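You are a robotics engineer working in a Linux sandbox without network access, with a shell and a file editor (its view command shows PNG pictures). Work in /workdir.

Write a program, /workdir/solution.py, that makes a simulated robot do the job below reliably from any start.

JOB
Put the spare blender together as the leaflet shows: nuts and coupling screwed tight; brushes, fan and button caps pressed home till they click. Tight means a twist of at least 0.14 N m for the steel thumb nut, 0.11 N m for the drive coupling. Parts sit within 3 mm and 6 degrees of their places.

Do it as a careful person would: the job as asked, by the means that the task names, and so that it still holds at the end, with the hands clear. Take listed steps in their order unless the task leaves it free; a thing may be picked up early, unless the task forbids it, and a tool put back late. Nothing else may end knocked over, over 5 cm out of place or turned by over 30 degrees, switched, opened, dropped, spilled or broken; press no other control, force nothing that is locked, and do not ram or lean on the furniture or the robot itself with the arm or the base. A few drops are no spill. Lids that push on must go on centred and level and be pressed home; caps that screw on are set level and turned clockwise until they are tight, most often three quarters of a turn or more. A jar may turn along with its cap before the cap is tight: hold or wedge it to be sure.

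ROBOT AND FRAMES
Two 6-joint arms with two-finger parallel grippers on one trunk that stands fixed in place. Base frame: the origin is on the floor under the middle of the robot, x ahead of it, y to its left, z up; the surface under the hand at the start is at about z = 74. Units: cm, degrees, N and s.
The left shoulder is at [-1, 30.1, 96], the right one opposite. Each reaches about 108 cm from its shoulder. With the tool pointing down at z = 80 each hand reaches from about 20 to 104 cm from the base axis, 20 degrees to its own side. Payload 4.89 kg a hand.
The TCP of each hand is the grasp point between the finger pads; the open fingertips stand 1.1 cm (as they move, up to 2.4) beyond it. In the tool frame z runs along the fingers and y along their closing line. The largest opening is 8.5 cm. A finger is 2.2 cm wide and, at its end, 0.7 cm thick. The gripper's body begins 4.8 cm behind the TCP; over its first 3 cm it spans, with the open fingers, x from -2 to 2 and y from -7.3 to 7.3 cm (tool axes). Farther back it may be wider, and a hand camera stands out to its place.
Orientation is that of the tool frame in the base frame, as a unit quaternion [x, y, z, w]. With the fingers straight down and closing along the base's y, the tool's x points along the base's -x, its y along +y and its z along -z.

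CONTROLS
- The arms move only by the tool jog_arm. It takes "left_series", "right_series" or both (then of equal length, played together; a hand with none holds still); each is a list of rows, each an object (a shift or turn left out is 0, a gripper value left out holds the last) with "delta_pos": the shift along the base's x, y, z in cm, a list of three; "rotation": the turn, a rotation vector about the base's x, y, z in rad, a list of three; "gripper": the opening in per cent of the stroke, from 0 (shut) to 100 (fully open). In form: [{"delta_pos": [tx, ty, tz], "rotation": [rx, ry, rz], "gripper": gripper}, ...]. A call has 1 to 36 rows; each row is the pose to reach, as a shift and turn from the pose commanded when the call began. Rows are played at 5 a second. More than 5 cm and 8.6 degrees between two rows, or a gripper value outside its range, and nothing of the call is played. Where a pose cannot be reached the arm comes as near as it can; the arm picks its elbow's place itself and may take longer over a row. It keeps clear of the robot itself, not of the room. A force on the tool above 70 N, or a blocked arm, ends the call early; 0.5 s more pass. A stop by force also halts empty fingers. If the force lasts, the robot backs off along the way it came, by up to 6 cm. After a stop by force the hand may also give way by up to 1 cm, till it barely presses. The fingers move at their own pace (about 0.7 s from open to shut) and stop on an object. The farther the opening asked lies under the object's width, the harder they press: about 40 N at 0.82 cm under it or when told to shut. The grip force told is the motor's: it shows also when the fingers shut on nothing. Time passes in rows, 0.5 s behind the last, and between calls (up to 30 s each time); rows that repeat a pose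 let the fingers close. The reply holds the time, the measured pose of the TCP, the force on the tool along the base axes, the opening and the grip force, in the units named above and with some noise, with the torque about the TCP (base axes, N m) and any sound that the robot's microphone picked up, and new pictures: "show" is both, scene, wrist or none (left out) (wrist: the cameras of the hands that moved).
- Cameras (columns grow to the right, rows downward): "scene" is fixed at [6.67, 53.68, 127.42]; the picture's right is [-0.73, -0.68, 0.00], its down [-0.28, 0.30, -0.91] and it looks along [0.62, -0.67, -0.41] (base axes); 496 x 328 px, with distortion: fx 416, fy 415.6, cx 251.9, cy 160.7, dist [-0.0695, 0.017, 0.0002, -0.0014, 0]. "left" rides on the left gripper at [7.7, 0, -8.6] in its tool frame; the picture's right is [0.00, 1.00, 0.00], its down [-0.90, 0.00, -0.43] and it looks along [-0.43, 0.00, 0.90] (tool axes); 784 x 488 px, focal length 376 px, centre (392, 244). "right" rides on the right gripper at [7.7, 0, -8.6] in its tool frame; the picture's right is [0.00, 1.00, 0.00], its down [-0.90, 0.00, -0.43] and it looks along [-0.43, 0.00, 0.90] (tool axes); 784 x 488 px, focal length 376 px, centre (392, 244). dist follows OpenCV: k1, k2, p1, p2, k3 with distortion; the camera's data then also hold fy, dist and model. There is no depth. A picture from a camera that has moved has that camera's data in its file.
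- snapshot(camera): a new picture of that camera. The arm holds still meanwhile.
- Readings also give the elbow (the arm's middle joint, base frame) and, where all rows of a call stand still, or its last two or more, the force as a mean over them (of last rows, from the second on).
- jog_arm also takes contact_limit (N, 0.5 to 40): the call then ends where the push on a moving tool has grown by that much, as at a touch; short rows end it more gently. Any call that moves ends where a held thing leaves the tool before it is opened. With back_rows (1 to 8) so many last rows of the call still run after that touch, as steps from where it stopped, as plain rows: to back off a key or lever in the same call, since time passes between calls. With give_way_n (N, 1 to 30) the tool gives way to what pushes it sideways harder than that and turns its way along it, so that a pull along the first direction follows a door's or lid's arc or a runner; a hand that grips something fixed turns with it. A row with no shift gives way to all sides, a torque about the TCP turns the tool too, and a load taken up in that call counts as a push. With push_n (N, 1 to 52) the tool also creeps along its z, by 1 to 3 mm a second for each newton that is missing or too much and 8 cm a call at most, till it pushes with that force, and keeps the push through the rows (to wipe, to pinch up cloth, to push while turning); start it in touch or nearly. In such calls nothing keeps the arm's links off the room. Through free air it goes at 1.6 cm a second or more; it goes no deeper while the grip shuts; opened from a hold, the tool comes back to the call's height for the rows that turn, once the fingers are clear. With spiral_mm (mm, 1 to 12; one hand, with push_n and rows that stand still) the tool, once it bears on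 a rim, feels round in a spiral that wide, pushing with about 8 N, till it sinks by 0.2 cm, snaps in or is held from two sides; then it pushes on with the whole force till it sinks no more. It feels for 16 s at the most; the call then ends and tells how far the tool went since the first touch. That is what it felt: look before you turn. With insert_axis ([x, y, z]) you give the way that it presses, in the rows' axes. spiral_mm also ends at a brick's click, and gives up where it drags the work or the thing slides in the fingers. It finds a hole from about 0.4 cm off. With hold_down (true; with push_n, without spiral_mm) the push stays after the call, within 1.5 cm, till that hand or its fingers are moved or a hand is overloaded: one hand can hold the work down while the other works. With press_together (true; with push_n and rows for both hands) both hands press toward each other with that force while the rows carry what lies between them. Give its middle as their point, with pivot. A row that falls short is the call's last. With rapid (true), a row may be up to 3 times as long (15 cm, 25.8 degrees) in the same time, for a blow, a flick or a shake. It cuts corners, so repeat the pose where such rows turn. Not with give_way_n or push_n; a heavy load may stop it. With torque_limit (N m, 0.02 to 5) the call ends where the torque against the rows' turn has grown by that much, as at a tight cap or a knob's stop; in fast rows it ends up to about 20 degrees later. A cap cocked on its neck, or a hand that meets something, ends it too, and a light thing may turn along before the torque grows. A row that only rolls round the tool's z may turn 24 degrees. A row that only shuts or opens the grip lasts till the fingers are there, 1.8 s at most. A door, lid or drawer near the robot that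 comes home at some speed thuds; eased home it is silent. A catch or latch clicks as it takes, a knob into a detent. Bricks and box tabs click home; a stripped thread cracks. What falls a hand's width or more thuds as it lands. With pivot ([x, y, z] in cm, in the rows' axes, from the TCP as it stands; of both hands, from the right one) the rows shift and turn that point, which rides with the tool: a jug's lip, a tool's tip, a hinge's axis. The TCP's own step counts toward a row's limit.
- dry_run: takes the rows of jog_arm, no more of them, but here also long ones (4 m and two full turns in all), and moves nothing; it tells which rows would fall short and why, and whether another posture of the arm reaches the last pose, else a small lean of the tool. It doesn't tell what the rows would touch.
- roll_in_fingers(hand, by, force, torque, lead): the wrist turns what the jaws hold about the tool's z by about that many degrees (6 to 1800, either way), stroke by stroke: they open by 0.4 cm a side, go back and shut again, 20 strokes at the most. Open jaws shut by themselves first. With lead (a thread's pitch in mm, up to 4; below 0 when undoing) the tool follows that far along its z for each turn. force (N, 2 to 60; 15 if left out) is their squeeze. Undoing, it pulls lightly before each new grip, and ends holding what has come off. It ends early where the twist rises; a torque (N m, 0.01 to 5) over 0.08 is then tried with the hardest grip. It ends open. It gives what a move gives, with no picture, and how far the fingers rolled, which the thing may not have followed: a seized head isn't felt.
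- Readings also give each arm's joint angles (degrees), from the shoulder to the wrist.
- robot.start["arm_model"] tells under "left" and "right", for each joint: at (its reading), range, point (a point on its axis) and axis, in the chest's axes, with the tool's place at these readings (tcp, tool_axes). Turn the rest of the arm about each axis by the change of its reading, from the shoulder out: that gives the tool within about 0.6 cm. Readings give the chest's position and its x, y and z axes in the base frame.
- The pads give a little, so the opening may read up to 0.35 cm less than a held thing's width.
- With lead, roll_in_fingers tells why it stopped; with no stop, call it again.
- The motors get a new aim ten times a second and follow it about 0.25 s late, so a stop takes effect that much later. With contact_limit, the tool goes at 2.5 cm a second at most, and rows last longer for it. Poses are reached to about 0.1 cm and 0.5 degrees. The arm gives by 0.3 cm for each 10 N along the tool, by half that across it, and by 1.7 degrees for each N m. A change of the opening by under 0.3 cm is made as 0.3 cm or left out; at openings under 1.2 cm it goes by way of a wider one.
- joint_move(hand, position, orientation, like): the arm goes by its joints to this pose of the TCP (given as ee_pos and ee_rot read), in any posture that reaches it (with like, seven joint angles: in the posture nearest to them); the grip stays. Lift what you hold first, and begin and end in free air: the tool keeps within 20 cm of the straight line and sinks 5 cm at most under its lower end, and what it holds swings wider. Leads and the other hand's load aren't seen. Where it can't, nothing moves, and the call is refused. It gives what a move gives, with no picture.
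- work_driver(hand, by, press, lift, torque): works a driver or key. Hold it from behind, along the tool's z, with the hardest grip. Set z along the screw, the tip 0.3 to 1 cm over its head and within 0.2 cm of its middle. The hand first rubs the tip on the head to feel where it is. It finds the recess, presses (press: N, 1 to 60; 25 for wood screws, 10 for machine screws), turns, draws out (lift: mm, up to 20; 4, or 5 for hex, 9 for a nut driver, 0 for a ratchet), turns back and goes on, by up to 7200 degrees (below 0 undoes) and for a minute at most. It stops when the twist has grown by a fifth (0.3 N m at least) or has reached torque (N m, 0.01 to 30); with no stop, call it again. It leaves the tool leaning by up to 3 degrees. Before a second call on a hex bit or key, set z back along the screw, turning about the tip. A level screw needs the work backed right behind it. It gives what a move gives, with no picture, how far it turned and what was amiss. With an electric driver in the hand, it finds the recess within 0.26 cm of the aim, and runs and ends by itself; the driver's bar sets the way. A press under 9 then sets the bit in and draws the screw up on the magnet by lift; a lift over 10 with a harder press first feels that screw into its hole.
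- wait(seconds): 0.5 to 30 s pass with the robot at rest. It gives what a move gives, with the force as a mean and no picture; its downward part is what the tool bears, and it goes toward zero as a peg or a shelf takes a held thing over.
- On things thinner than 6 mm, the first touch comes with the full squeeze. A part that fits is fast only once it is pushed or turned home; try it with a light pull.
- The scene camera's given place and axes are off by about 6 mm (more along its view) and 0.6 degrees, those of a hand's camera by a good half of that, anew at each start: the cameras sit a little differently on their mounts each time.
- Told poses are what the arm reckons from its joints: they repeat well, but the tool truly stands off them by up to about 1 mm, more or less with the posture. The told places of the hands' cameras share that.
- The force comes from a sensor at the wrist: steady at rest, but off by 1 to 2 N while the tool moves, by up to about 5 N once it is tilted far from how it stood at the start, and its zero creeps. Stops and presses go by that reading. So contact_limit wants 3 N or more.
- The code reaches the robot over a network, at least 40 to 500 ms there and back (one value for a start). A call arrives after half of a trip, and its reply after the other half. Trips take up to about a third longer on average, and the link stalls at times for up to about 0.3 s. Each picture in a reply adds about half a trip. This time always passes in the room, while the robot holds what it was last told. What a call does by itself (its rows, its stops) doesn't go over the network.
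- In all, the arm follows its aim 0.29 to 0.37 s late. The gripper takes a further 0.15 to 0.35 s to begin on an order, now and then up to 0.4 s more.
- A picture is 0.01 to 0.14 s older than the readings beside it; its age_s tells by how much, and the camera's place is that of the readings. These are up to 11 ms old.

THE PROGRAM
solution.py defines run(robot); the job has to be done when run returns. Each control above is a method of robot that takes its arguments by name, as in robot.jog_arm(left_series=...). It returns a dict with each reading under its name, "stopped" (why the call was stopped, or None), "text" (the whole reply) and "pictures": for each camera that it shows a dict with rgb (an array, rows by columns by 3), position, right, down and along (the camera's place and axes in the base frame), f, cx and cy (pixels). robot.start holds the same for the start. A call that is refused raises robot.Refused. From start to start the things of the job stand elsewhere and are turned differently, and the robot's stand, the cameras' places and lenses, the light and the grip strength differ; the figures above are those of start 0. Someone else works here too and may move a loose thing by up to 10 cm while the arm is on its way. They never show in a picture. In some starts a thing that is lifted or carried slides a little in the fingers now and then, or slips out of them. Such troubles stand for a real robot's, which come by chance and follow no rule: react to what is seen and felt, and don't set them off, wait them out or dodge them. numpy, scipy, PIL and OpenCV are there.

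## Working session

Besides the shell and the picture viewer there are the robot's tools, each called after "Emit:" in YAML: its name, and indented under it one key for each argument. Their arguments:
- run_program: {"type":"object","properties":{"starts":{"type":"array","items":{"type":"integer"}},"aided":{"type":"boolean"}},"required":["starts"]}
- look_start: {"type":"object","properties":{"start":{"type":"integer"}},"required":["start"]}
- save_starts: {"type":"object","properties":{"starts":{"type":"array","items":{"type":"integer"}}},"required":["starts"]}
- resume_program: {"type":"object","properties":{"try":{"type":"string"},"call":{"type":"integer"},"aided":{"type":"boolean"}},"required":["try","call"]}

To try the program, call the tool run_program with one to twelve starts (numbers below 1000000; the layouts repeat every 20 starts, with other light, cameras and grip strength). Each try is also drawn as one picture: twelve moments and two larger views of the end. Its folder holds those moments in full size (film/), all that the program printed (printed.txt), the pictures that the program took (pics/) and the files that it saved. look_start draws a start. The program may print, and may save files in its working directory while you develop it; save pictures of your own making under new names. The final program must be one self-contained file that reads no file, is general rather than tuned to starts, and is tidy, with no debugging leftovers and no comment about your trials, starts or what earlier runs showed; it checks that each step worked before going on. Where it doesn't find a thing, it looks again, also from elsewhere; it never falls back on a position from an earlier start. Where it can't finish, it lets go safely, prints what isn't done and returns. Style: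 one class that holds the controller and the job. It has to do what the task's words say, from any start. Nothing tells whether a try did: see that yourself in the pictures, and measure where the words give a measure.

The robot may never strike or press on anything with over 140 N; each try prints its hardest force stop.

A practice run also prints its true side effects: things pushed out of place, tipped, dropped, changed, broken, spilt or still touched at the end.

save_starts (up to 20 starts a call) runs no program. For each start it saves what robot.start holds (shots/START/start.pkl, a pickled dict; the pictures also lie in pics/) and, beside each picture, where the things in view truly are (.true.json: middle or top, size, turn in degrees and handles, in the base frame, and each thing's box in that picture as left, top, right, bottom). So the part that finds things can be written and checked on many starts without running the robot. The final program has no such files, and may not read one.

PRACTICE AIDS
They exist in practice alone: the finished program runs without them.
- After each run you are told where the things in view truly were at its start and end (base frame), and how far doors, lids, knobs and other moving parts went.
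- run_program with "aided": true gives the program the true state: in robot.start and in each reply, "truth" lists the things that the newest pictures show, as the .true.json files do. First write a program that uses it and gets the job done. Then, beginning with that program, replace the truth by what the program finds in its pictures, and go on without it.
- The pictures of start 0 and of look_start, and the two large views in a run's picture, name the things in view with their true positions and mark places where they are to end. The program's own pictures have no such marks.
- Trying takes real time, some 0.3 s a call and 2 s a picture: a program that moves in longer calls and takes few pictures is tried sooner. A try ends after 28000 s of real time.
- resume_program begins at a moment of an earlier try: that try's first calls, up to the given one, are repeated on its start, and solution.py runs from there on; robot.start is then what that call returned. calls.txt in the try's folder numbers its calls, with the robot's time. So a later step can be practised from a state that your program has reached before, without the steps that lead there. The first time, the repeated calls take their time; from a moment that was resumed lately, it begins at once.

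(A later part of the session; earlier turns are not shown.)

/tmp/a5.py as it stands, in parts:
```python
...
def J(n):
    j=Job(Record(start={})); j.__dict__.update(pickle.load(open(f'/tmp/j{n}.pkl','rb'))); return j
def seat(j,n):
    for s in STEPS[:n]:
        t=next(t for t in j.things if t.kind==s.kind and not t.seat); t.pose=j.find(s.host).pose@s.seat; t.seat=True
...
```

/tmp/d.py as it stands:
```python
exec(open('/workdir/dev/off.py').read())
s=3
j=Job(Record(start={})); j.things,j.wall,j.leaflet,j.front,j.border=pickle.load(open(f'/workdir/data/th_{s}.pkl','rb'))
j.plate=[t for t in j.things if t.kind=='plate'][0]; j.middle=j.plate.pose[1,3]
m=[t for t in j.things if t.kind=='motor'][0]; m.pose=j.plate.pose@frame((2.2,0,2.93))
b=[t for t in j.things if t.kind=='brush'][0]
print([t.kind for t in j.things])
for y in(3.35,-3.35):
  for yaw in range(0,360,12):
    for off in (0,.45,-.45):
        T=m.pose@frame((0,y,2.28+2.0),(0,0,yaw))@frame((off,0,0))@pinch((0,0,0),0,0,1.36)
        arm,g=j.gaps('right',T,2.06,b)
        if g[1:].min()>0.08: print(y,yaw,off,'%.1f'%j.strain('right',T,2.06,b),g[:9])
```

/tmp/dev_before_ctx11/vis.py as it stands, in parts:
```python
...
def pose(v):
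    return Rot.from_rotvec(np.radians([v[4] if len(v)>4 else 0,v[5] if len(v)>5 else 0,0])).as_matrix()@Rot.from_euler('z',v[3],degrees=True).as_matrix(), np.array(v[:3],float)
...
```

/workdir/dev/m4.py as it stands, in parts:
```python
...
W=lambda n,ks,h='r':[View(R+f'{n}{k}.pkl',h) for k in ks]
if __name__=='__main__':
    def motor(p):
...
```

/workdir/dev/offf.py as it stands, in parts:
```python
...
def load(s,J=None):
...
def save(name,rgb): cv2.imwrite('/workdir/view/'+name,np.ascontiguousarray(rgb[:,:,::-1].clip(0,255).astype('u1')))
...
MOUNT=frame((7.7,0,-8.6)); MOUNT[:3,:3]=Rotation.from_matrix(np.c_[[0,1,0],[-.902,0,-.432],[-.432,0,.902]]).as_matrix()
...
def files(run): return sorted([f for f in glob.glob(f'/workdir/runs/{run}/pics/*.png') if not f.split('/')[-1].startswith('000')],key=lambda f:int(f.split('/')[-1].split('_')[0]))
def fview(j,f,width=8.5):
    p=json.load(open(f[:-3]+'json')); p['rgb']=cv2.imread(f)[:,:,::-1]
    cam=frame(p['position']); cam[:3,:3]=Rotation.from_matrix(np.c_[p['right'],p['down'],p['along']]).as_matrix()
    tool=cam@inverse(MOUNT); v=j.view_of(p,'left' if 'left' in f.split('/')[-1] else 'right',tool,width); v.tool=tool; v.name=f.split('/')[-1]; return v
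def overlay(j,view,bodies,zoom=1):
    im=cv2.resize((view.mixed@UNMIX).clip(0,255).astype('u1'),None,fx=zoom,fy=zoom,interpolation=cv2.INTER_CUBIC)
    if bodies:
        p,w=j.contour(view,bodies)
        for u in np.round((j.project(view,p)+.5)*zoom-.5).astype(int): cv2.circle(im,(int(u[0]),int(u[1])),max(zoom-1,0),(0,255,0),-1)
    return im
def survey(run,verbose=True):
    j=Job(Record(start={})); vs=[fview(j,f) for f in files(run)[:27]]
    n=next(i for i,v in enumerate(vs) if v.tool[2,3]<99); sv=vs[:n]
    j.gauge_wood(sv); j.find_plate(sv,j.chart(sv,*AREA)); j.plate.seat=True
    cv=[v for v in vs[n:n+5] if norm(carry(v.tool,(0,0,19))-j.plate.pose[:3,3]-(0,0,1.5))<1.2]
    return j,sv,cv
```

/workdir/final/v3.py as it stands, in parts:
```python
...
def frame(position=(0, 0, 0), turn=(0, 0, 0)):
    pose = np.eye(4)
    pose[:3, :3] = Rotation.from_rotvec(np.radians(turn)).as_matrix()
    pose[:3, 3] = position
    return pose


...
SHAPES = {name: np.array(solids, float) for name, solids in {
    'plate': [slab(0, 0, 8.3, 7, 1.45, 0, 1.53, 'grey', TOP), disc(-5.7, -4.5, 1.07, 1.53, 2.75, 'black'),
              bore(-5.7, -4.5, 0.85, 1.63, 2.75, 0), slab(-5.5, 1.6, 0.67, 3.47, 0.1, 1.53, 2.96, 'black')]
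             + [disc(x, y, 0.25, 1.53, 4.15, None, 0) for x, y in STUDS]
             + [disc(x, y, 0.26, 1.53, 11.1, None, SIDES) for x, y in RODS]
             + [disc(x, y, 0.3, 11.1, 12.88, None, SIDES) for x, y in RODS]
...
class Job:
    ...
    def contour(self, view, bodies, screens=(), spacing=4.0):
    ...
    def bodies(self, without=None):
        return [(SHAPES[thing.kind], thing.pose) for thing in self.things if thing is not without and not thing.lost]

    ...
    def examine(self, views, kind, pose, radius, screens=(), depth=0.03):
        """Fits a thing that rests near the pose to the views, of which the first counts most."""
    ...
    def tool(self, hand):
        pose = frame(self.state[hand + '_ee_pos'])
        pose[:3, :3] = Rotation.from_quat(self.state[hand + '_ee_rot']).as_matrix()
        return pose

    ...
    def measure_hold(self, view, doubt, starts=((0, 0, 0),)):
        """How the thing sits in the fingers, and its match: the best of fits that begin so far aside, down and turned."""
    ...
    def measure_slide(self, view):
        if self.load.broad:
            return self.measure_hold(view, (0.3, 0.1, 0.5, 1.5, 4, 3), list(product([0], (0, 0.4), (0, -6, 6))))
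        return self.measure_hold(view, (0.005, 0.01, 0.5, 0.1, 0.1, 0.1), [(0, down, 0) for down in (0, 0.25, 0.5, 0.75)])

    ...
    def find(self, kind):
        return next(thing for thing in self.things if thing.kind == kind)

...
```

```bash
cd /workdir && sed -n 1335,1770p final/solution.py
```

```text
    def search_assembly(self):
        """Finds the plate with all that is on it after it was moved."""
        group = self.assembly()
        top = next(thing for kind in ('deck', 'housing', 'plate') for thing in group if thing.kind == kind)
        views, middle = self.look_around(top.pose[:2, 3]), top.pose[:2, 3]
        for thing in group:
            thing.lost = True
        found = self.seek(views, self.chart(views, middle - 22, middle + 22, top.pose[2, 3]), top.kind, [0], 1, True)
        if not found or found[0].score < 0.3:
            raise RuntimeError('the plate is not to be seen')
        change = found[0].pose @ spin(180 * (found[0].pose[:3, 0] @ top.pose[:3, 0] < 0)) @ inverse(top.pose)
        for thing in group:
            thing.pose, thing.lost = levelled(change @ thing.pose, thing.pose[2, 3]), False

    # ---- handling ----

    def side_view(self, hand, tool, width, point):
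        """A second, higher pose of the tool from which the hand's camera sees a point from another side."""
        roll, load = posture(hand, tool).roll if posture(hand, tool) else 0, self.load_of(hand)
        covered = load and load.thing.kind == 'deck'
        poses = [frame(point, (0, 0, yaw)) @ shifted(tool, -point) for yaw in (70, -70, 45, -45) if not covered]
        poses += [shifted(tool, spin(bearing)[:3, :3] @ np.cross(tool[:3, 1], (0, 0, -10 if covered else -6)))
                  for bearing in (135, 225, 90, 270)]
        for pose, lift in ((pose, lift) for lift in (3, 6) for pose in poses):
            arm, gaps = self.gaps(hand, raised(pose, lift), width, load and load.thing, load)
            if arm and arm.bend > 12 and abs(arm.roll) < 168 and abs(arm.roll - roll) < 100 and gaps.min() > 1.3:
                return raised(pose, lift)
        return raised(tool, 5)

    def sight(self, plan):
        """Measures a thing from two places over it; tells whether the plan still holds."""
        hand, thing, opening = plan.hand, plan.thing, plan.opening
        above, views, guesses = short_of(plan, 5), [], [(thing.pose, 1.0)]
        for pose in (self.side_view(hand, above, opening, thing.pose[:3, 3]), above):
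            try:
                self.travel(hand, pose, opening)
            except RuntimeError:
                thing.barred.append(above)
                raise
            views.insert(0, self.look(hand))
            seen = max((self.examine(views, thing.kind, *guess, self.bodies(thing), 0.15) for guess in guesses),
                       key=lambda seen: seen.match)
            guesses.append((seen.pose, 0))
            if thing.fallen and len(views) > 1:
                seen = self.recognise(views, thing.kind, seen, self.bodies(thing), 1.1)
            doubtful, absent = seen.match < 0.4 or seen.match * seen.paint < 0.055, seen.count > 20 and seen.match < 0.2
            if doubtful if len(views) > 1 else absent:
                thing.lost = True
                if not thing.sure:
                    self.decoys.append((thing.kind, thing.pose[:2, 3]))
                raise RuntimeError(f'the {thing.kind} is not where it was')
        gap = carry(seen.pose, skin(thing.kind))[:, 2].min() - TABLE
        if gap < (0 if thing.kind in STANDS and seen.pose[2, 2] > 0.9 else 0.3):
            seen.pose[2, 3] -= gap
        shift, turn = seen.pose[:3, 3] - thing.pose[:3, 3], turn_of(inverse(thing.pose) @ seen.pose)
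        if thing.kind == 'board' and abs(seen.pose[2, 2]) < 0.9:
            level = shifted(turned(thing.pose, (0, 0, thing.pose[2, :3] @ turn)), shift * (1, 1, 0))
            plan.hold = plan.hold @ inverse(level) @ seen.pose
        thing.pose, thing.sure, thing.fallen = seen.pose, True, thing.fallen and seen.pose[2, 2] < 0.9
        return norm(shift) < 0.6 and norm(turn) < 5

    def take(self, plan):
        hand, thing = plan.hand, plan.thing
        tool, before = short_of(plan, 0), short_of(plan, 3)
        way = (tool - before)[:3, 3]
        self.glide(hand, before, step=2.5)
        self.settle(hand, before)
        if self.nudge(hand, way, 0.5, contact_limit=8):
            self.nudge(hand, -4 / 3 * way)
            thing.lost = True
            thing.barred.append(tool)
            raise RuntimeError(f'the fingers met something over the {thing.kind}')
        self.settle(hand, tool)
        spec, unloaded, width = KINDS[thing.kind], self.state[hand + '_wrist_force'][2], plan.width
        if plan.makeshift and thing.kind != 'board':
            width = min(width, spec.width, np.ptp(SHAPES[thing.kind][:, 5:7]))
        self.grip(hand, max(width - spec.squeeze, 0))
        hold = inverse(self.tool(hand)) @ thing.pose
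        hold[1, 3] = plan.hold[1, 3]
        broad, giver, thing.barred = thing.kind in BULKY or thing.kind == 'board' and width > 1, self.load, []
        self.load = Record(hand=hand, thing=thing, hold=hold, width=np.clip(self.width(hand), width, plan.width),
                           source=giver.source if giver else thing.pose, unloaded=unloaded, broad=broad)
        if giver:
            self.relieve(giver)
        self.check_grip()
        view = self.look(hand)
        doubt = (0.06, 0.1, 0.02, 1, 0.3, 2) if broad else (0.06, 0.05, 0.01, 0.1, 0.1, 0.1)
        self.load.hold = self.measure_hold(view, doubt)[0]
        self.load.looks = self.measure_slide(view)[0]
        self.lift(2.5)

    def relieve(self, giver):
        """Takes the giving hand away, if the other one has got the thing."""
        if not self.gripping():
            self.load = giver
            raise RuntimeError(f'the {giver.thing.kind} was not handed over')
        self.grip(giver.hand, giver.width + 1.4)
        self.nudge(giver.hand, -8 * self.tool(giver.hand)[:3, 2], 2)
        self.park(giver.hand)

    def hand_over(self, board, goals):
        """Holds the board upright with the left hand, from which the right one takes it by its faces."""
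        for _ in range(4):
            hold = self.load.hold
            self.park('right')
            self.travel('left', HANDOVER @ spin(180 * (hold[2, 0] < 0)) @ inverse(hold))
            self.check_grip()
            board.pose, board.fallen = self.tool('left') @ hold, True
            plan = self.plan(board, board.pose, goals, (0,), ['right'])
            if plan and self.sight(plan):
                self.take(plan)
                return plan
            self.load.hold = inverse(self.tool('left')) @ board.pose
        raise RuntimeError('the board was not handed over')

    def lift(self, height):
        """Draws the held thing up; lets it go where it was if more than its own weight comes along."""
        load, start = self.load, self.tool(self.load.hand)
        self.nudge(load.hand, (0, 0, height), 0.5)
        self.check_grip()
        weight = min(load.unloaded, 0) - self.state[load.hand + '_wrist_force'][2]
        if weight > (9 if load.thing.kind in BULKY else 3.8):
            self.sink(start @ load.hold, 0)
            self.release()
            raise RuntimeError(f'the {load.thing.kind} is stuck')

    def gripping(self):
        hand, width = self.load.hand, self.load.width
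        fits = max(width - 0.7, 0.4 * width) < self.width(hand) < min(width + 0.45, 1.6 * width)
        return fits and self.state[hand + '_grip_force'] > 4

    def check_grip(self):
        if not self.gripping():
            raise RuntimeError(f'the {self.load.thing.kind} is not in the fingers')

    def measure_hold(self, view, doubt, starts=((0, 0, 0),)):
        """How the thing sits in the fingers, and its match: the best of fits that begin so far aside, down and turned."""
        tool, solids = self.tool(self.load.hand), SHAPES[self.load.thing.kind]
        view, screens = Record(**{**vars(view), 'held': []}), self.bodies(self.load.thing)
        grip = tool @ frame((0, 0, 1.8))
        body = [(solids, inverse(grip) @ tool @ self.load.hold)]
        axes = np.c_[np.cross(tool[:3, 1], (0, 0, 1)), tool[:3, 1], (0, 0, 1)]
        guesses = [shifted(grip, axes @ (aside, 0, -down)) @ frame(turn=(0, turn, 0)) for aside, down, turn in starts]
        ranges = [(5, 4, 3, 2, 1.5)] + [(16, 12, 9, 6, 4, 3, 2, 1.5)] * (self.load.thing.kind in BULKY)
        fits = [self.fit([view], body, guess, doubt, screens, spans, axes) for guess, spans in product(guesses, ranges)]
        found = max(fits, key=lambda seen: seen.match + 0.2 * min(seen.pose[2, 3] - grip[2, 3], 0))
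        return inverse(tool) @ found.pose @ body[0][1], found.match

    def measure_slide(self, view):
        if self.load.broad:
            return self.measure_hold(view, (0.3, 0.1, 0.5, 1.5, 4, 3), list(product([0], (0, 0.4), (0, -6, 6))))
        return self.measure_hold(view, (0.005, 0.01, 0.5, 0.1, 0.1, 0.1), [(0, down, 0) for down in (0, 0.25, 0.5, 0.75)])

    def check_hold(self, view):
        """Allows for how the thing has slid in the fingers since it was gripped; tells whether it still sits well."""
        self.check_grip()
        load, (looks, match), astray = self.load, self.measure_slide(view), False
        if not load.broad:
            starts = list(product((-1, -0.5, 0.5, 1), (-0.4, 0.1, 0.7), [0]))
            aside, better = self.measure_hold(view, (0.3, 0.01, 0.3, 0.1, 0.1, 0.1), starts)
            if better > match + 0.24:
                looks, astray = aside, True
        slide = looks @ inverse(load.looks)
        if load.broad or astray or not -0.35 < slide[2, 3] < 0.2:
            load.hold, load.looks = slide @ load.hold, looks
        return load.broad or not astray and norm(slide[:3, 3]) < 0.4

    def assembly(self):
        return [thing for thing in self.things if thing.seat]

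    def locate(self, views, host):
        """Finds the host in the views, with all that is put together on the plate if it belongs there."""
        group = self.assembly() if host.seat else [host]
        screens = [(SHAPES[thing.kind], thing.pose) for thing in self.things
                   if not thing.lost and not any(thing is other for other in group + [self.load and self.load.thing])]
        bodies = [(SHAPES[thing.kind], inverse(host.pose) @ thing.pose) for thing in group]
        placed = [(SHAPES[thing.kind], thing.pose) for thing in group]
        fullest = max(views, key=lambda view: len(self.contour(view, placed, screens)[0]))
        guess = self.sweep(fullest, bodies, host.pose, 0.6, screens=screens)
        found = self.fit(views, bodies, guess, (0.5, 0.5, 0.15, 0.1, 0.1, 3), screens)
        if found.match < 0.35:
            host.lost = True
            raise RuntimeError(f'the {host.kind} is not where it was')
        for thing, (_, offset) in zip(group, bodies):
            thing.pose = levelled(found.pose @ offset, thing.pose[2, 3])
        screens += [(SHAPES[thing.kind], thing.pose) for thing in group if thing is not host]
        found = self.fit(views, [(SHAPES[host.kind], np.eye(4))], host.pose, (0.15, 0.15, 0.05, 0.3, 0.3, 3), screens,
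                         (7, 5, 4, 3, 2, 1.5))
        host.pose = levelled(found.pose, host.pose[2, 3])

    def aim(self, plan, host, entry, guide=None):
        """Carries the thing over its place and measures where that is."""
        hand, offset = plan.hand, inverse(host.pose) @ plan.goal
        above, views = raised(plan.goal @ inverse(self.load.hold), entry + (7 if plan.thing.kind == 'fan' else 3)), []
        twice = guide or host.kind == 'holder' or plan.thing.kind in ('deck', 'coupling')
        for pose in ([self.side_view(hand, above, self.load.width, plan.goal[:3, 3])] if twice else []) + [above]:
            self.travel(hand, pose)
            self.check_grip()
            views.insert(0, self.look(hand))
        if not self.check_hold(views[0]) and host.seat:
            raise RuntimeError(f'the {plan.thing.kind} has slid in the fingers')
        self.locate(views, host)
        goal = host.pose @ offset
        if guide:
            body, tip = [(SHAPES[guide], np.eye(4))], raised(goal, entry)
            found = self.fit(views, body, self.sweep(views[0], body, tip, 0.3), (0.3, 0.3, 0.1, 0.1, 0.1, 0.1))
            if found.match > 0.35:
                goal[:2, 3] = found.pose[:2, 3]
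        return goal

    def release(self):
        load = self.load
        load.thing.pose = self.tool(load.hand) @ load.hold
        self.load = None
        self.grip(load.hand, max(load.width + 0.7, 1.4))
        self.nudge(load.hand, (0, 0, 3))

    def height(self, goal):
        """How far the held thing is above the goal."""
        self.check_grip()
        return (self.tool(self.load.hand) @ self.load.hold)[2, 3] - goal[2, 3]

    def sink(self, goal, beyond):
        """Goes down to a little beyond the goal, again after each touch that gives."""
        before, left = np.inf, self.height(goal)
        while before - left > 0.1 and left > 0.1:
            stopped = self.nudge(self.load.hand, (0, 0, -left - beyond), max(0.2, left / 24), contact_limit=8)
            before, left = left, self.height(goal)
            if not stopped:
                break

    def lower(self, goal, entry, beyond):
        above = raised(goal @ inverse(self.load.hold), entry + 0.5)
        self.glide(self.load.hand, above, step=1.5)
        self.settle(self.load.hand, above)
        self.sink(goal, beyond)

    def spiral(self):
        self.jog(self.load.hand, np.zeros((3, 3)), push_n=8, spiral_mm=4, insert_axis=[0, 0, -1])

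    def feel(self, step, goal):
        """Works a part that has stayed on a rim further in, by a push or else in a spiral, for as long as that helps."""
        before = np.inf
        while step.caught < self.height(goal) < before - 0.15:
            before = self.height(goal)
            self.jog('right', np.zeros((3, 3)), push_n=16 if step.kind == 'seal' else 8)
            if self.height(goal) > max(step.caught, before - 0.15):
                self.spiral()

    def press(self, forces):
        """Pushes harder and harder, till something clicks."""
        for force in forces:
            self.jog('right', np.zeros((4, 3)), push_n=force)
            if self.clicked:
                break
        self.nudge('right', (0, 0, 0.033 * force))

    def tamp(self, step):
        """Presses a part home with the fingertips on its top, where it can't slide in them."""
        self.grip('right', 1.2 if step.guide else 0)
        self.nudge('right', (0, 0, -2.6), 0.25, contact_limit=5)
        self.press((16, 26, 36, 46, 52) if step.click else (16, 32, 46))
        self.nudge('right', (0, 0, 3))

    def screw(self, step):
        """Rolls a part down its thread till the twist comes at once; undoes it if that comes too soon or never."""
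        hand, rolled = self.load.hand, 0
        self.jog(hand, np.zeros((4, 3)), push_n=8)
        for _ in range(5):
            reply = self.call('roll_in_fingers', hand=hand, by=1440, force=15, torque=1.35 * step.twist, lead=1.0)
            rolled, tight = rolled + reply['fingers rolled'], 'torque' in (reply['stopped'] or '')
            if reply['stopped'] and (not tight or reply['fingers rolled'] < 45):
                break
        if tight and rolled > 720:
            return True
        self.call('roll_in_fingers', hand=hand, by=-min(rolled + 360, 1800), force=30, lead=-1.0)
        self.grip(hand, self.load.width - KINDS[step.kind].squeeze)
        return False

    def find(self, kind):
        return next(thing for thing in self.things if thing.kind == kind)

    def stand_up(self, plan):
        """Puts a brush or the board into its stand."""
        thing = plan.thing
        for tries_left in (2, 1, 0):
            goal = plan.goal = self.aim(plan, self.find(STANDS[thing.kind]), 0.7)
            self.lower(goal, 0.7, 0)
            if self.height(goal) > 0.4:
                self.spiral()
            if self.height(goal) < 0.4 or not tries_left:
                break
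            self.lift(1)
        self.release()
        thing.pose = raised(goal, -0.85) if thing.kind == 'brush' else raised(goal, -0.6) @ stance('board', 0)

    def set_down(self, plan):
        if plan.thing.kind in STANDS and plan.goal[2, 2] > 0.9:
            return self.stand_up(plan)
        self.travel(plan.hand, raised(plan.goal @ inverse(self.load.hold), 1.2))
        rest = raised(plan.goal, min(0, TABLE - carry(plan.goal, skin(plan.thing.kind))[:, 2].min()))
        self.sink(rest, 0.3)
        self.release()
        plan.thing.pose, plan.thing.lost = rest, False

    def fetch(self, step):
        """Takes a part for the step in the right hand, by way of a resting place if need be."""
        for _ in range(8):
            if any(thing.lost for thing in self.assembly()):
                self.search_assembly()
            needed = step.kind, STANDS.get(step.kind)
            for thing in [thing for thing in self.things if thing.lost and thing.kind in needed]:
                self.search(thing)
                if thing.lost:
                    raise RuntimeError(f'the {thing.kind} is not to be seen')
            seat = raised(self.find(step.host).pose @ step.seat, step.short)
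            goals = [seat @ spin(yaw) for yaw in range(0, 360, KINDS[step.kind].period or 12)]
            things = [thing for thing in self.things if thing.kind == step.kind and not thing.seat]
            things = [thing for thing in things if thing.fallen] or things
            plans = list(filter(None, (self.next_move(thing, goals) for thing in things)))
            plan = min(plans, key=lambda plan: plan.strain) if plans else self.rescue(things[0])
            if not plan:
                things[0].lost = True
                raise RuntimeError(f'no hand can get at the {step.kind}')
            self.park(OTHER[plan.hand])
            if self.sight(plan):
                self.take(plan)
                if plan.goals is goals:
                    return plan
                if not plan.goals:
                    return self.hand_over(plan.thing, goals)
                self.set_down(plan)
        raise RuntimeError(f'the {step.kind} does not stay where it is put')

    def confirm(self, thing, seat, fast):
        """Looks from two sides whether a part that was let go sits in its place."""
        above = raised(self.tool('right'), 2)
        self.glide('right', above)
        views = [self.look('right')]
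        self.travel('right', self.side_view('right', above, self.width('right'), seat[:3, 3]))
        views.append(self.look('right'))
        body = [(SHAPES[thing.kind], frame(turn=turn_of(stance(thing.kind, 0))))]
        doubt = 0.15, 0.15, 0.4, 1, 1, 2 if KINDS[thing.kind].period else 0.01
        fits = [self.fit(views, body, raised(seat, lift), doubt, self.bodies(thing), (6, 4, 3, 2, 1.5))
                for lift in (0, 0.4, 0.8)]
        seen = max(fits, key=lambda seen: seen.match)
        if not fast and seen.match < 0.35:
            thing.pose, thing.lost = seat, True
            raise RuntimeError(f'the {thing.kind} is not in its place')
        if not fast and seen.pose[2, 3] - seat[2, 3] > 0.45:
            thing.pose = seen.pose
            raise RuntimeError(f'the {thing.kind} sits too high')
        thing.pose = seat

    def enter(self, step, goal):
        """Takes the held part down onto or into its guide; tells whether it got there."""
        self.lower(goal, step.entry, 0 if step.short else 0.3)
        self.feel(step, goal)
        if not step.short and not step.twist:
            self.press((8, 16) if step.tight or self.height(goal) > 0.15 else (8,))
        return self.clicked or self.height(goal) < step.caught

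    def insert(self, step, plan):
        thing, self.clicked = plan.thing, False
        for _ in range(2):
            goal = plan.goal = self.aim(plan, self.find(step.host), step.entry, step.guide)
            if self.enter(step, goal) and (not step.twist or self.screw(step)):
                break
            self.lift(step.entry + 1 - self.height(goal))
        else:
            raise RuntimeError(f'the {step.kind} does not go in')
        self.release()
        if step.tight and not self.clicked:
            self.tamp(step)
        self.confirm(thing, raised(goal, -step.short), self.clicked or step.twist)
        if step.click and not self.clicked:
            raise RuntimeError(f'the {step.kind} has not clicked')
        thing.seat = True

    def recover(self):
        """Empties the hand after a mishap."""
        load = self.load
        if load:
            load.thing.fallen = True
            self.park(OTHER[load.hand])
        if load and self.gripping():
            for places in (places for tilt in (0, 270, 90, 180) for places in self.resting_places(load.thing, tilt)):
                goal = self.best_goal(load.hand, load.thing, load.hold, load.width, places)[1]
                if goal is not None:
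                    return self.set_down(Record(hand=load.hand, thing=load.thing, goal=goal))
            self.set_down(Record(hand=load.hand, thing=load.thing, goal=load.source))
        elif load:
            thing, place, self.load = load.thing, self.tool(load.hand) @ load.hold, None
            thing.lost = norm((place - load.source)[:2, 3]) > 3
            thing.pose = place if thing.lost else load.source
            self.grip(load.hand, load.width + 0.7)
            self.nudge(load.hand, (0, 0, 4))

    def complete(self, step):
        for _ in range(10):
            try:
                self.recover()
                return self.insert(step, self.fetch(step))
            except MISHAPS as trouble:
                print(f'Mishap with the {step.kind}: {trouble}.')
        raise RuntimeError(f'the {step.kind} could not be put in')

    def withdraw(self):
        """Sets down what is still held and takes the hands away from the work."""
        for action in (self.recover, self.let_go, lambda: self.park('right'), lambda: self.park('left')):
            try:
                action()
            except MISHAPS as trouble:
                print(f'While withdrawing: {trouble}.')

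    def let_go(self):
        if self.load:
            self.nudge(self.load.hand, (0, 0, -18), contact_limit=8)
            self.release()

    def run(self):
        done = 0
        try:
            self.survey()
            for step in STEPS:
                self.complete(step)
                done += 1
            print('The blender is put together.')
        except MISHAPS as trouble:
            print(f'Not finished: {trouble}. Still to be put in: {", ".join(step.kind for step in STEPS[done:])}.')
        if self.wall is not None:
            self.withdraw()


def run(robot):
    Job(robot).run()
```

```bash
cd /workdir && cat dev/offf.py && echo ---- && cat /tmp/a5.py && echo ---- && cat /tmp/a3.py && ls runs | tail -30 && cat runs/042_start93/printed.txt | head -40
```

```text
import pickle,sys,time,os
open('/tmp/all_%d.py'%os.getpid(),'w').write(open('/workdir/final/solution.py').read())
exec(compile(open('/tmp/all_%d.py'%os.getpid()).read(),'/tmp/all_%d.py'%os.getpid(),'exec'))
np.set_printoptions(precision=2, suppress=True, linewidth=200)
def load(s,J=None):
    j=(J or Job)(Record(start={})); vs=[]; truth={}
    for d in pickle.load(open(f'/workdir/data/sv_{s}.pkl','rb')):
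        p=dict(d['pic']); p['rgb']=cv2.imdecode(p['rgb'],1)
        vs.append(j.view_of(p,d['hand'],d['tool'],d['width']))
        for t in d['truth'] or []:
            truth[(t['name'],round(t['centre'][0]),round(t['centre'][1]))]=t
    for h in HANDS:
        sh=shade_of(np.vstack([v.mixed[::4,::4][v.clear[::4,::4]>0] for v in vs if v.hand==h]))
        j.wood[h]=np.median(sh[(sh[:,2]>0.2)&(sh[:,1]>0.08)],0)
    return j,vs,list(truth.values())
def save(name,rgb): cv2.imwrite('/workdir/view/'+name,np.ascontiguousarray(rgb[:,:,::-1].clip(0,255).astype('u1')))
NAMES={'rubber mount':'mount','blender motor':'motor','circuit board':'board','capacitor':'capacitor','blender housing':'housing','blender deck':'deck','shaft seal':'seal','carbon brush':'brush','cooling fan':'fan','steel thumb nut':'nut','drive coupling':'coupling',**{c+' button cap':c for c in BUTTONS}}
exec(open('/workdir/dev/pfit.py').read())
I4=np.eye(4)
def old(j,name):
    d=pickle.load(open(f'/workdir/runs/005_start2/{name}.pkl','rb')); p=d['pic']
    cam=frame(p['position']); cam[:3,:3]=np.c_[p['right'],p['down'],p['along']]
    m=frame((7.7,0,-8.6)); m[:3,:3]=np.c_[[0,1,0],[-.9,0,-.43],[-.43,0,.9]]
    return j.view_of(p,'right',cam@inverse(m),8.5)
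import json,glob
MOUNT=frame((7.7,0,-8.6)); MOUNT[:3,:3]=Rotation.from_matrix(np.c_[[0,1,0],[-.902,0,-.432],[-.432,0,.902]]).as_matrix()
def ck(path):
    j=Job(Record(start={})); j.__dict__.update(pickle.load(open(glob.glob('/workdir/runs/'+path)[0],'rb'))); return j
def pics(run): return sorted(glob.glob(f'/workdir/runs/{run}_*/pics/*_right.png'),key=lambda f:int(f.split('/')[-1].split('_')[0]))
def pic(j,f,width=3):
    p=json.load(open(f[:-3]+'json')); p['rgb']=cv2.imread(f)[:,:,::-1]
    cam=frame(p['position']); cam[:3,:3]=np.c_[p['right'],p['down'],p['along']]
    return j.view_of(p,'right',cam@inverse(MOUNT),width)
def ck(path):
    j=Job(Record(start={})); j.__dict__.update(pickle.load(open(glob.glob('/workdir/runs/'+path)[0],'rb'))); return j
def vw(j,run,n):
    """view taken by call n of a run folder"""
    d=glob.glob('/workdir/runs/'+run)[0]; ns=sorted(int(f.split('_')[-1][:-4]) for f in glob.glob(d+'/v_*.pkl'))
    fs=sorted([f for f in glob.glob(d+'/pics/*.png') if not f.split('/')[-1].startswith('000')],key=lambda f:int(f.split('/')[-1].split('_')[0]))
    f=fs[ns.index(n)-len(ns)]; i=pickle.load(open(d+'/v_%03d.pkl'%n,'rb'))
    p=json.load(open(f[:-3]+'json')); p['rgb']=cv2.imread(f)[:,:,::-1]
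    v=j.view_of(p,i['hand'],i['tool'],i['width']); assert norm(v.told-i['told'])<.05; v.held=i['held']; v.tool=i['tool']; v.truth=i['truth']; return v

_ck=ck
def ck(path):
    j=_ck(path)
    for t in j.things: t.barred=[b for b in getattr(t,'barred',[]) if b.shape==(4,4)]; t.fallen=getattr(t,'fallen',False)
    j.parked={hand: hull(posture(hand, j.berth(hand)), j.berth(hand)) for hand in HANDS}
    return j

def files(run): return sorted([f for f in glob.glob(f'/workdir/runs/{run}/pics/*.png') if not f.split('/')[-1].startswith('000')],key=lambda f:int(f.split('/')[-1].split('_')[0]))
def fview(j,f,width=8.5):
    p=json.load(open(f[:-3]+'json')); p['rgb']=cv2.imread(f)[:,:,::-1]
    cam=frame(p['position']); cam[:3,:3]=Rotation.from_matrix(np.c_[p['right'],p['down'],p['along']]).as_matrix()
    tool=cam@inverse(MOUNT); v=j.view_of(p,'left' if 'left' in f.split('/')[-1] else 'right',tool,width); v.tool=tool; v.name=f.split('/')[-1]; return v
def overlay(j,view,bodies,zoom=1):
    im=cv2.resize((view.mixed@UNMIX).clip(0,255).astype('u1'),None,fx=zoom,fy=zoom,interpolation=cv2.INTER_CUBIC)
    if bodies:
        p,w=j.contour(view,bodies)
        for u in np.round((j.project(view,p)+.5)*zoom-.5).astype(int): cv2.circle(im,(int(u[0]),int(u[1])),max(zoom-1,0),(0,255,0),-1)
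    return im
def survey(run,verbose=True):
    j=Job(Record(start={})); vs=[fview(j,f) for f in files(run)[:27]]
    n=next(i for i,v in enumerate(vs) if v.tool[2,3]<99); sv=vs[:n]
    j.gauge_wood(sv); j.find_plate(sv,j.chart(sv,*AREA)); j.plate.seat=True
    cv=[v for v in vs[n:n+5] if norm(carry(v.tool,(0,0,19))-j.plate.pose[:3,3]-(0,0,1.5))<1.2]
    return j,sv,cv
----
exec(open('/workdir/dev/offf.py').read())
def J(n):
    j=Job(Record(start={})); j.__dict__.update(pickle.load(open(f'/tmp/j{n}.pkl','rb'))); return j
def seat(j,n):
    for s in STEPS[:n]:
        t=next(t for t in j.things if t.kind==s.kind and not t.seat); t.pose=j.find(s.host).pose@s.seat; t.seat=True
def fake(j,near,wide):
    j.look_around=lambda p: near; j.scan_table=lambda: wide; j.travel=lambda *a: None
    so=j.search_on
    def search_on(v,t,h,w):
        t0=time.time(); r=so(v,t,h,w); print(h and h.kind,w,'%.0fs'%(time.time()-t0),[('%.2f m%.2f p%.2f'%(s.score,s.match,s.paint),carry(s.pose,bounds(SHAPES[t.kind])[0]),s.pose[:3,2]) for s in r]); return r
    j.search_on=search_on
----
exec(open('/workdir/dev/offf.py').read())
out=[]
for run in ('038_start86','038_start82'):
    j,sv,cv=survey(run); it=iter(cv); j.glide=lambda *a: None; j.look=lambda h: next(it); j.scan_table=lambda: sv
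    j.survey(); h=j.find('housing'); print(h.pose[:3,3],turn_of(h.pose))
    pickle.dump({k:v for k,v in j.__dict__.items() if k not in('robot','state','glide','look','scan_table')},open(f'/tmp/j{run[-2:]}.pkl','wb'))
    row=[]
    for face in (0,180,90,270):
        P=h.pose@spin(face); half=8.3 if face%180==0 else 7
        def q(v):
            e=carry(inverse(P),j.camera(v)[:3,3])-(half,0,4.6); u=j.project(v,carry(P,[(half,0,4.6)]))
            return e[0]/norm(e)/norm(e)*(sample(v.clear,u)[0]>127)
        v=max(sv,key=q)
        y,z=np.meshgrid(np.arange(-7.5,7.5,.05),np.arange(10,-1,-.05))
        im=sample(v.mixed,j.project(v,carry(P,np.dstack([0*y+half,y,z]))))@UNMIX
        for k in range(10): im[int((10-k)/.05),:8]=(255,0,0)
        for k in range(-7,8): im[-8:,int((k+7.5)/.05)]=(255,0,0)
        row.append(im); print(face,q(v))
    out.append(np.hstack(row))
save('f.png',np.vstack(out)*1.3)
038_start86
038_start87
038_start88
039_start1
039_start12
039_start15
039_start3
039_start6
039_start9
040_start10
040_start13
040_start16
040_start17
040_start2
040_start3
040_start4
040_start7
041_start16
041_start17
041_start3
041_start7
041_start9
042_start89
042_start90
042_start91
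042_start92
042_start93
042_start94
042_start95
042_start96
Mishap with the mount: the mount is not in the fingers.
Mishap with the mount: the mount is not where it was.
Mishap with the board: the board has slid in the fingers.
Mishap with the board: the right hand fell short.
Mishap with the board: the right hand fell short.
Mishap with the board: the holder is not where it was.
Mishap with the board: the holder is not where it was.
Mishap with the board: the right hand fell short.
Mishap with the board: the right hand fell short.
Mishap with the board: the right hand fell short.
Mishap with the board: the right hand fell short.
Mishap with the board: the right hand fell short.
Not finished: the board could not be put in. Still to be put in: board, housing, deck, nut, nut, seal, coupling, green, blue, yellow, red.
While withdrawing: the right hand fell short.
```

```bash
cd /workdir && for r in runs/036_* runs/038_* runs/042_*; do echo "== $r"; grep -h "Mishap\|Not fin\|While" $r/printed.txt | cut -c1-120 | uniq -c; done; cat dev/logtail.py
```

```text
== runs/036_start73
== runs/036_start74
      1 Mishap with the mount: the mount is not in its place.
      3 Mishap with the mount: the mount has slid in the fingers.
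      1 Mishap with the mount: the mount is not in its place.
      2 Mishap with the mount: the mount is not where it was.
      1 Mishap with the mount: the mount is not in the fingers.
      1 Mishap with the mount: the mount is not where it was.
      1 Mishap with the motor: the motor is not where it was.
      9 Mishap with the brush: the brush is not where it was.
      1 Mishap with the brush: the brush is not to be seen.
      1 Not finished: the brush could not be put in. Still to be put in: brush, brush, fan, capacitor, board, housing, deck, nut
== runs/036_start75
      1 Mishap with the mount: the mount is not in the fingers.
      1 Mishap with the mount: the mount is not where it was.
== runs/036_start76
      1 Mishap with the yellow: the yellow does not go in.
== runs/036_start77
      2 Mishap with the mount: the right hand was stopped on its way.
      1 Mishap with the deck: the deck is not in the fingers.
     10 Mishap with the seal: the seal is not in the fingers.
      1 Not finished: the seal could not be put in. Still to be put in: seal, coupling, green, blue, yellow, red.
== runs/036_start78
      1 Mishap with the blue: the right hand was stopped on its way.
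== runs/036_start79
      1 Mishap with the board: the board is not in the fingers.
== runs/036_start80
      1 Mishap with the board: the board has slid in the fingers.
      1 Mishap with the red: the red is not where it was.
== runs/038_start81
      1 Mishap with the nut: the right hand was stopped on its way.
      2 Mishap with the green: the right hand was stopped on its way.
== runs/038_start82
      1 Mishap with the brush: the right hand was stopped on its way.
      8 Mishap with the brush: the brush is not to be seen.
      1 Mishap with the brush: the brush is not where it was.
      1 Not finished: the brush could not be put in. Still to be put in: brush, fan, capacitor, board, housing, deck, nut, nut, 
== runs/038_start83
== runs/038_start84
      1 Mishap with the fan: the right hand was stopped on its way.
== runs/038_start85
      1 Mishap with the brush: the brush is not in the fingers.
      1 Mishap with the brush: the brush is not where it was.
== runs/038_start86
      1 Mishap with the brush: the right hand was stopped on its way.
      1 Mishap with the housing: the right hand was stopped on its way.
      9 Mishap with the housing: the housing is not to be seen.
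      1 Not finished: the housing could not be put in. Still to be put in: housing, deck, nut, nut, seal, coupling, green, blue,
== runs/038_start87
      1 Mishap with the brush: the brush is not where it was.
== runs/038_start88
== runs/042_start89
      1 Mishap with the mount: the right hand was stopped on its way.
      1 Mishap with the fan: the fan is not where it was.
      1 Mishap with the seal: the right hand was stopped on its way.
      1 Mishap with the seal: the seal has slid in the fingers.
      1 Mishap with the red: the right hand was stopped on its way.
== runs/042_start90
      1 Mishap with the mount: the mount is not in the fingers.
      1 Mishap with the mount: the left hand was stopped on its way.
      8 Mishap with the mount: the right hand fell short.
      1 Not finished: the mount could not be put in. Still to be put in: mount, mount, motor, brush, brush, fan, capacitor, boar
      1 While withdrawing: the right hand fell short.
== runs/042_start91
== runs/042_start92
== runs/042_start93
      1 Mishap with the mount: the mount is not in the fingers.
      1 Mishap with the mount: the mount is not where it was.
      1 Mishap with the board: the board has slid in the fingers.
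      2 Mishap with the board: the right hand fell short.
      2 Mishap with the board: the holder is not where it was.
      5 Mishap with the board: the right hand fell short.
      1 Not finished: the board could not be put in. Still to be put in: board, housing, deck, nut, nut, seal, coupling, green, 
      1 While withdrawing: the right hand fell short.
== runs/042_start94
== runs/042_start95
      1 Mishap with the deck: the right hand was stopped on its way.
      1 Mishap with the nut: the nut is not in the fingers.
      1 Mishap with the nut: the nut is not where it was.
      1 Mishap with the red: the right hand was stopped on its way.
== runs/042_start96
      1 Mishap with the deck: the deck is not in the fingers.


import pickle, time, os, traceback, glob
np.set_printoptions(precision=2, suppress=True, linewidth=250)
LOG=open('log.txt','w',buffering=1)
def say(*a): print(*[('%.2f'%x if isinstance(x,(float,np.floating)) else x) for x in a],file=LOG)
class Dev(Job):
    n=0; k=0; truth=None
    def call(s,name,**a):
        r=super().call(name,**a); s.n+=1
        if r.get('truth'): s.truth=r['truth']
        extra=[l for l in r['text'].split('\n') if l and not l.startswith(('time:','left_','right_','chest','taken','stops so far','left joints','right joints','truth'))]
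        if extra or r['stopped']: say('   #%d'%s.n,name,' | '.join(extra)[:200].replace('the force on the tool changed by as much as was asked; the commanded pose now lies on the row\'s line, as far along as the tool got','touch'))
        return r
    def rep(s,tag,h='right'): say('  ',tag,'#%d'%s.n,'p',s.tool(h)[:3,3],'F',np.array(s.state[h+'_wrist_force']),'w',s.width(h),'g',s.state[h+'_grip_force'])
    def keep(s):
        pickle.dump({k:v for k,v in s.__dict__.items() if k not in('robot','state')},open('ck_%d.pkl'%s.n,'wb')); say('== checkpoint',s.n,'t',s.state['time'],'cpu %.0f'%time.process_time())
    def back(s,path): s.__dict__.update(pickle.load(open(glob.glob('/workdir/runs/'+path)[0],'rb')))
    def look(s,hand):
        v=super().look(hand)
        pickle.dump(dict(hand=hand,tool=s.tool(hand),width=s.width(hand),told=v.told,held=v.held,truth=s.truth),open('v_%03d.pkl'%s.n,'wb')); return v
    def complete(s,step):
        s.k=[x is step for x in STEPS].index(True); s.keep(); say('#### step',s.k,step.kind); return super().complete(step)
    def true(s,kind):
        word={'board':'circuit','mount':'rubber mount'}.get(kind,kind)
        say('   TRUTH',[(t['centre'],t.get('tilt',0),t['yaw']) for t in s.truth or [] if word in t['name'] and 'stand' not in t['name']])
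    def search(s,thing):
        s.keep(); super().search(thing); say('search',thing.kind,thing.lost,thing.pose[:3,3],thing.pose[:3,2]); s.true(thing.kind)
    def align(s,v,d):
        f=super().align(v,d); e=s.mount_error[v[0].hand]; say('align',f.pose[:3,3],f.match,e[:3,3],turn_of(e)); return f
    def grip(s,h,o): super().grip(h,o); s.rep('grip %.2f'%o,h)
    def sight(s,p):
        say('plan',p.thing.kind,p.hand,p.strain,'makeshift'*p.makeshift,p.goal[:3,3],'#%d'%s.n); a=p.thing.pose
        r=super().sight(p); say('seen',p.thing.pose[:3,3],p.thing.pose[:3,3]-a[:3,3],r); return r
    def check_hold(s,v):
        a=s.load.hold; r=super().check_hold(v); d=s.load.hold@inverse(a); say('hold',carry(d,(0,0,1.8))-(0,0,1.8),turn_of(d),r); return r
    def enter(s,step,goal):
        s.keep(); r=super().enter(step,goal); say('enter',r,goal[:3,3],'off',(s.tool('right')@s.load.hold)[:3,3]-goal[:3,3]); return r
    def spiral(s): super().spiral(); s.rep('spiral')
    def screw(s,step): r=super().screw(step); s.rep('screw %s'%r); return r
    def confirm(s,thing,seat,fast):
        try: super().confirm(thing,seat,fast)
        finally: say('placed',thing.kind,seat[:3,3],fast); s.true(thing.kind)
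    def fetch(s,step):
        try: return super().fetch(step)
        except Exception as e: say('!!!!',repr(e),'#%d'%s.n,traceback.format_exc() if type(e)!=RuntimeError else ''); raise
    def insert(s,step,plan):
        try: return super().insert(step,plan)
        except Exception as e: say('!!!!',repr(e),'#%d'%s.n,traceback.format_exc() if type(e)!=RuntimeError else ''); raise
def upto(j,n):
    try:
        while j.k<n: j.complete(STEPS[j.k]); j.k+=1
        j.park('right'); print('done')
    except Exception as e: say(traceback.format_exc()); print('FAILED at',j.k,repr(e))
def run(robot): Dev(robot).run()
```

```bash
cd /workdir && cat > /tmp/b1.py <<'E'
exec(open('/workdir/dev/offf.py').read())
run=sys.argv[1]
j,sv,cv=survey(run); it=iter(cv); j.glide=lambda *a: None; j.look=lambda h: next(it); j.scan_table=lambda: sv
j.search=lambda t: None
j.survey()
pickle.dump({k:v for k,v in j.__dict__.items() if k not in('robot','state','glide','look','scan_table','search')},open(f'/tmp/j{run[-2:]}.pkl','wb'))
print(run,'ok')
E
nproc; for r in 042_start93 036_start80 042_start91 042_start92 042_start94 042_start95 042_start96 042_start89 038_start83 038_start88 038_start84 038_start87; do echo $r; done | OMP_NUM_THREADS=1 timeout 550 xargs -P 6 -n 1 python /tmp/b1.py
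```

```text
2
042_start91 ok
036_start80 ok
042_start93 ok
042_start94 ok
042_start92 ok
042_start95 ok
038_start87 ok
042_start89 ok
042_start96 ok
038_start84 ok
038_start83 ok
038_start88 ok
```

```bash
cd /workdir && cat > /tmp/b2.py <<'E'
exec(open('/tmp/a5.py').read())
def tools(run):
    out=[]
    for f in files(run):
        p=json.load(open(f[:-3]+'json'))
        cam=frame(p['position']); cam[:3,:3]=Rotation.from_matrix(np.c_[p['right'],p['down'],p['along']]).as_matrix()
        out.append((f,cam@inverse(MOUNT)))
    return out
def board_case(run):
    j=J(run[-2:]); b=j.find('board'); T=tools(run)
    g=[i for i,(f,t) in enumerate(T) if norm(t[:2,3]-b.pose[:2,3])<1 and t[2,3]<81.5]
    return j,b,T,g
if __name__=='__main__' and len(sys.argv)>1:
  for run in sys.argv[1:]:
    j,b,T,g=board_case(run)
    if not g: print(run,'none'); continue
    i=g[0]; v=fview(j,T[i][0],0.2); tool=v.tool
    j.tool=lambda h: tool; j.check_grip=lambda: None
    b.pose=j.examine([fview(j,T[i-1][0],1.6),fview(j,T[i-2][0],1.6)],'board',b.pose,1.0,j.bodies(b),0.15).pose
    hold=inverse(tool)@b.pose; hold[1,3]=0
    j.load=Record(hand='right',thing=b,hold=hold,width=0.2,broad=False)
    j.load.hold,m0=j.measure_hold(v,(0.06,0.05,0.01,0.1,0.1,0.1)); j.load.looks,m1=j.measure_slide(v)
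    print(run,i,'hold',j.load.hold[:3,3],'looks',j.load.looks[:3,3],'%.2f %.2f'%(m0,m1),'n',len(j.contour(v,[(SHAPES['board'],tool@j.load.hold)],j.bodies(b))[0]))
    seat(j,9)
    v=fview(j,T[i+1][0],0.2); tool=v.tool
    looks,m=j.measure_slide(v)
    starts=list(product((-1,-0.5,0.5,1),(-0.4,0.1,0.7),[0]))
    a,bt=j.measure_hold(v,(0.3,0.01,0.3,0.1,0.1,0.1),starts)
    print('   z %.1f'%tool[2,3],'slide',(looks@inverse(j.load.looks))[:3,3],'%.2f'%m,'aside',(a@inverse(j.load.looks))[:3,3],'%.2f'%bt)
    if run[-2:] in('93','80'):
        v0=fview(j,T[i][0],0.2)
        ims=[overlay(j,v0,[(SHAPES['board'],v0.tool@j.load.hold)],2),overlay(j,v,[(SHAPES['board'],tool@looks)],2),overlay(j,v,[(SHAPES['board'],tool@a)],2)]
        save('b%s.png'%run[-2:],np.hstack([im[250:750,600:970] for im in ims]))
E
OMP_NUM_THREADS=1 python /tmp/b2.py 042_start93 036_start80 042_start91 042_start92 042_start94 042_start95 042_start96 042_start89 038_start83 038_start88 038_start84 038_start87
```

```text
042_start93 98 hold [0.03 0.09 5.98] looks [0.03 0.1  6.15] 0.73 0.69 n 68
   z 86.0 slide [ 0.   -0.   -0.19] 0.88 aside [ 0.07 -0.   -0.51] 0.88
036_start80 90 hold [-0.07  0.01  6.46] looks [-0.07  0.02  6.57] 0.39 0.45 n 70
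   z 86.0 slide [ 0.   -0.01 -0.1 ] 0.67 aside [ 0.08 -0.01 -0.36] 0.68
042_start91 88 hold [0.04 0.02 5.98] looks [0.04 0.02 5.98] 0.77 0.75 n 61
   z 86.0 slide [ 0.    0.   -0.04] 0.81 aside [ 0.04  0.01 -0.36] 0.81
042_start92 88 hold [-0.03 -0.03  6.  ] looks [-0.03 -0.03  5.98] 0.71 0.71 n 82
   z 86.0 slide [-0.    0.01  0.  ] 0.87 aside [-0.    0.01  0.03] 0.87
042_start94 88 hold [0.01 0.08 6.02] looks [0.01 0.08 6.03] 0.67 0.66 n 80
   z 86.0 slide [-0.  0.  0.] 0.83 aside [-0.01  0.01  0.04] 0.83
042_start95 93 hold [-0.12 -0.05  5.98] looks [-0.12 -0.05  5.99] 0.44 0.42 n 76
   z 86.0 slide [-0.   -0.02  0.11] 0.55 aside [-1.04 -0.02 -0.56] 0.57
042_start96 91 hold [-0.04 -0.03  6.03] looks [-0.04 -0.03  6.04] 0.64 0.67 n 74
   z 86.0 slide [ 0.    0.   -0.02] 0.87 aside [ 0.1   0.   -0.38] 0.87
042_start89 109 hold [-0.03  0.    5.94] looks [-0.03  0.01  5.94] 0.83 0.83 n 64
   z 85.8 slide [-0.    0.01 -0.  ] 0.90 aside [-0.04  0.01  0.08] 0.90
038_start83 91 hold [ 0.03 -0.04  6.02] looks [ 0.03 -0.03  6.02] 0.66 0.69 n 75
   z 85.9 slide [ 0.    0.01 -0.03] 0.84 aside [ 0.09  0.01 -0.35] 0.81
038_start88 91 hold [0.02 0.06 5.88] looks [0.02 0.07 5.89] 0.74 0.74 n 63
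   z 85.9 slide [-0.    0.    0.02] 0.85 aside [ 0.06  0.01 -0.14] 0.87
038_start84 98 hold [ 0.03 -0.04  6.03] looks [ 0.03 -0.04  6.03] 0.83 0.83 n 65
   z 86.0 slide [-0.    0.    0.01] 0.89 aside [-0.    0.    0.03] 0.89
038_start87 97 hold [ 0.   -0.1   6.01] looks [ 0.   -0.1   5.95] 0.50 0.55 n 71
   z 85.9 slide [-0.    0.01  1.19] 0.56 aside [-0.11  0.   -0.38] 0.54
```

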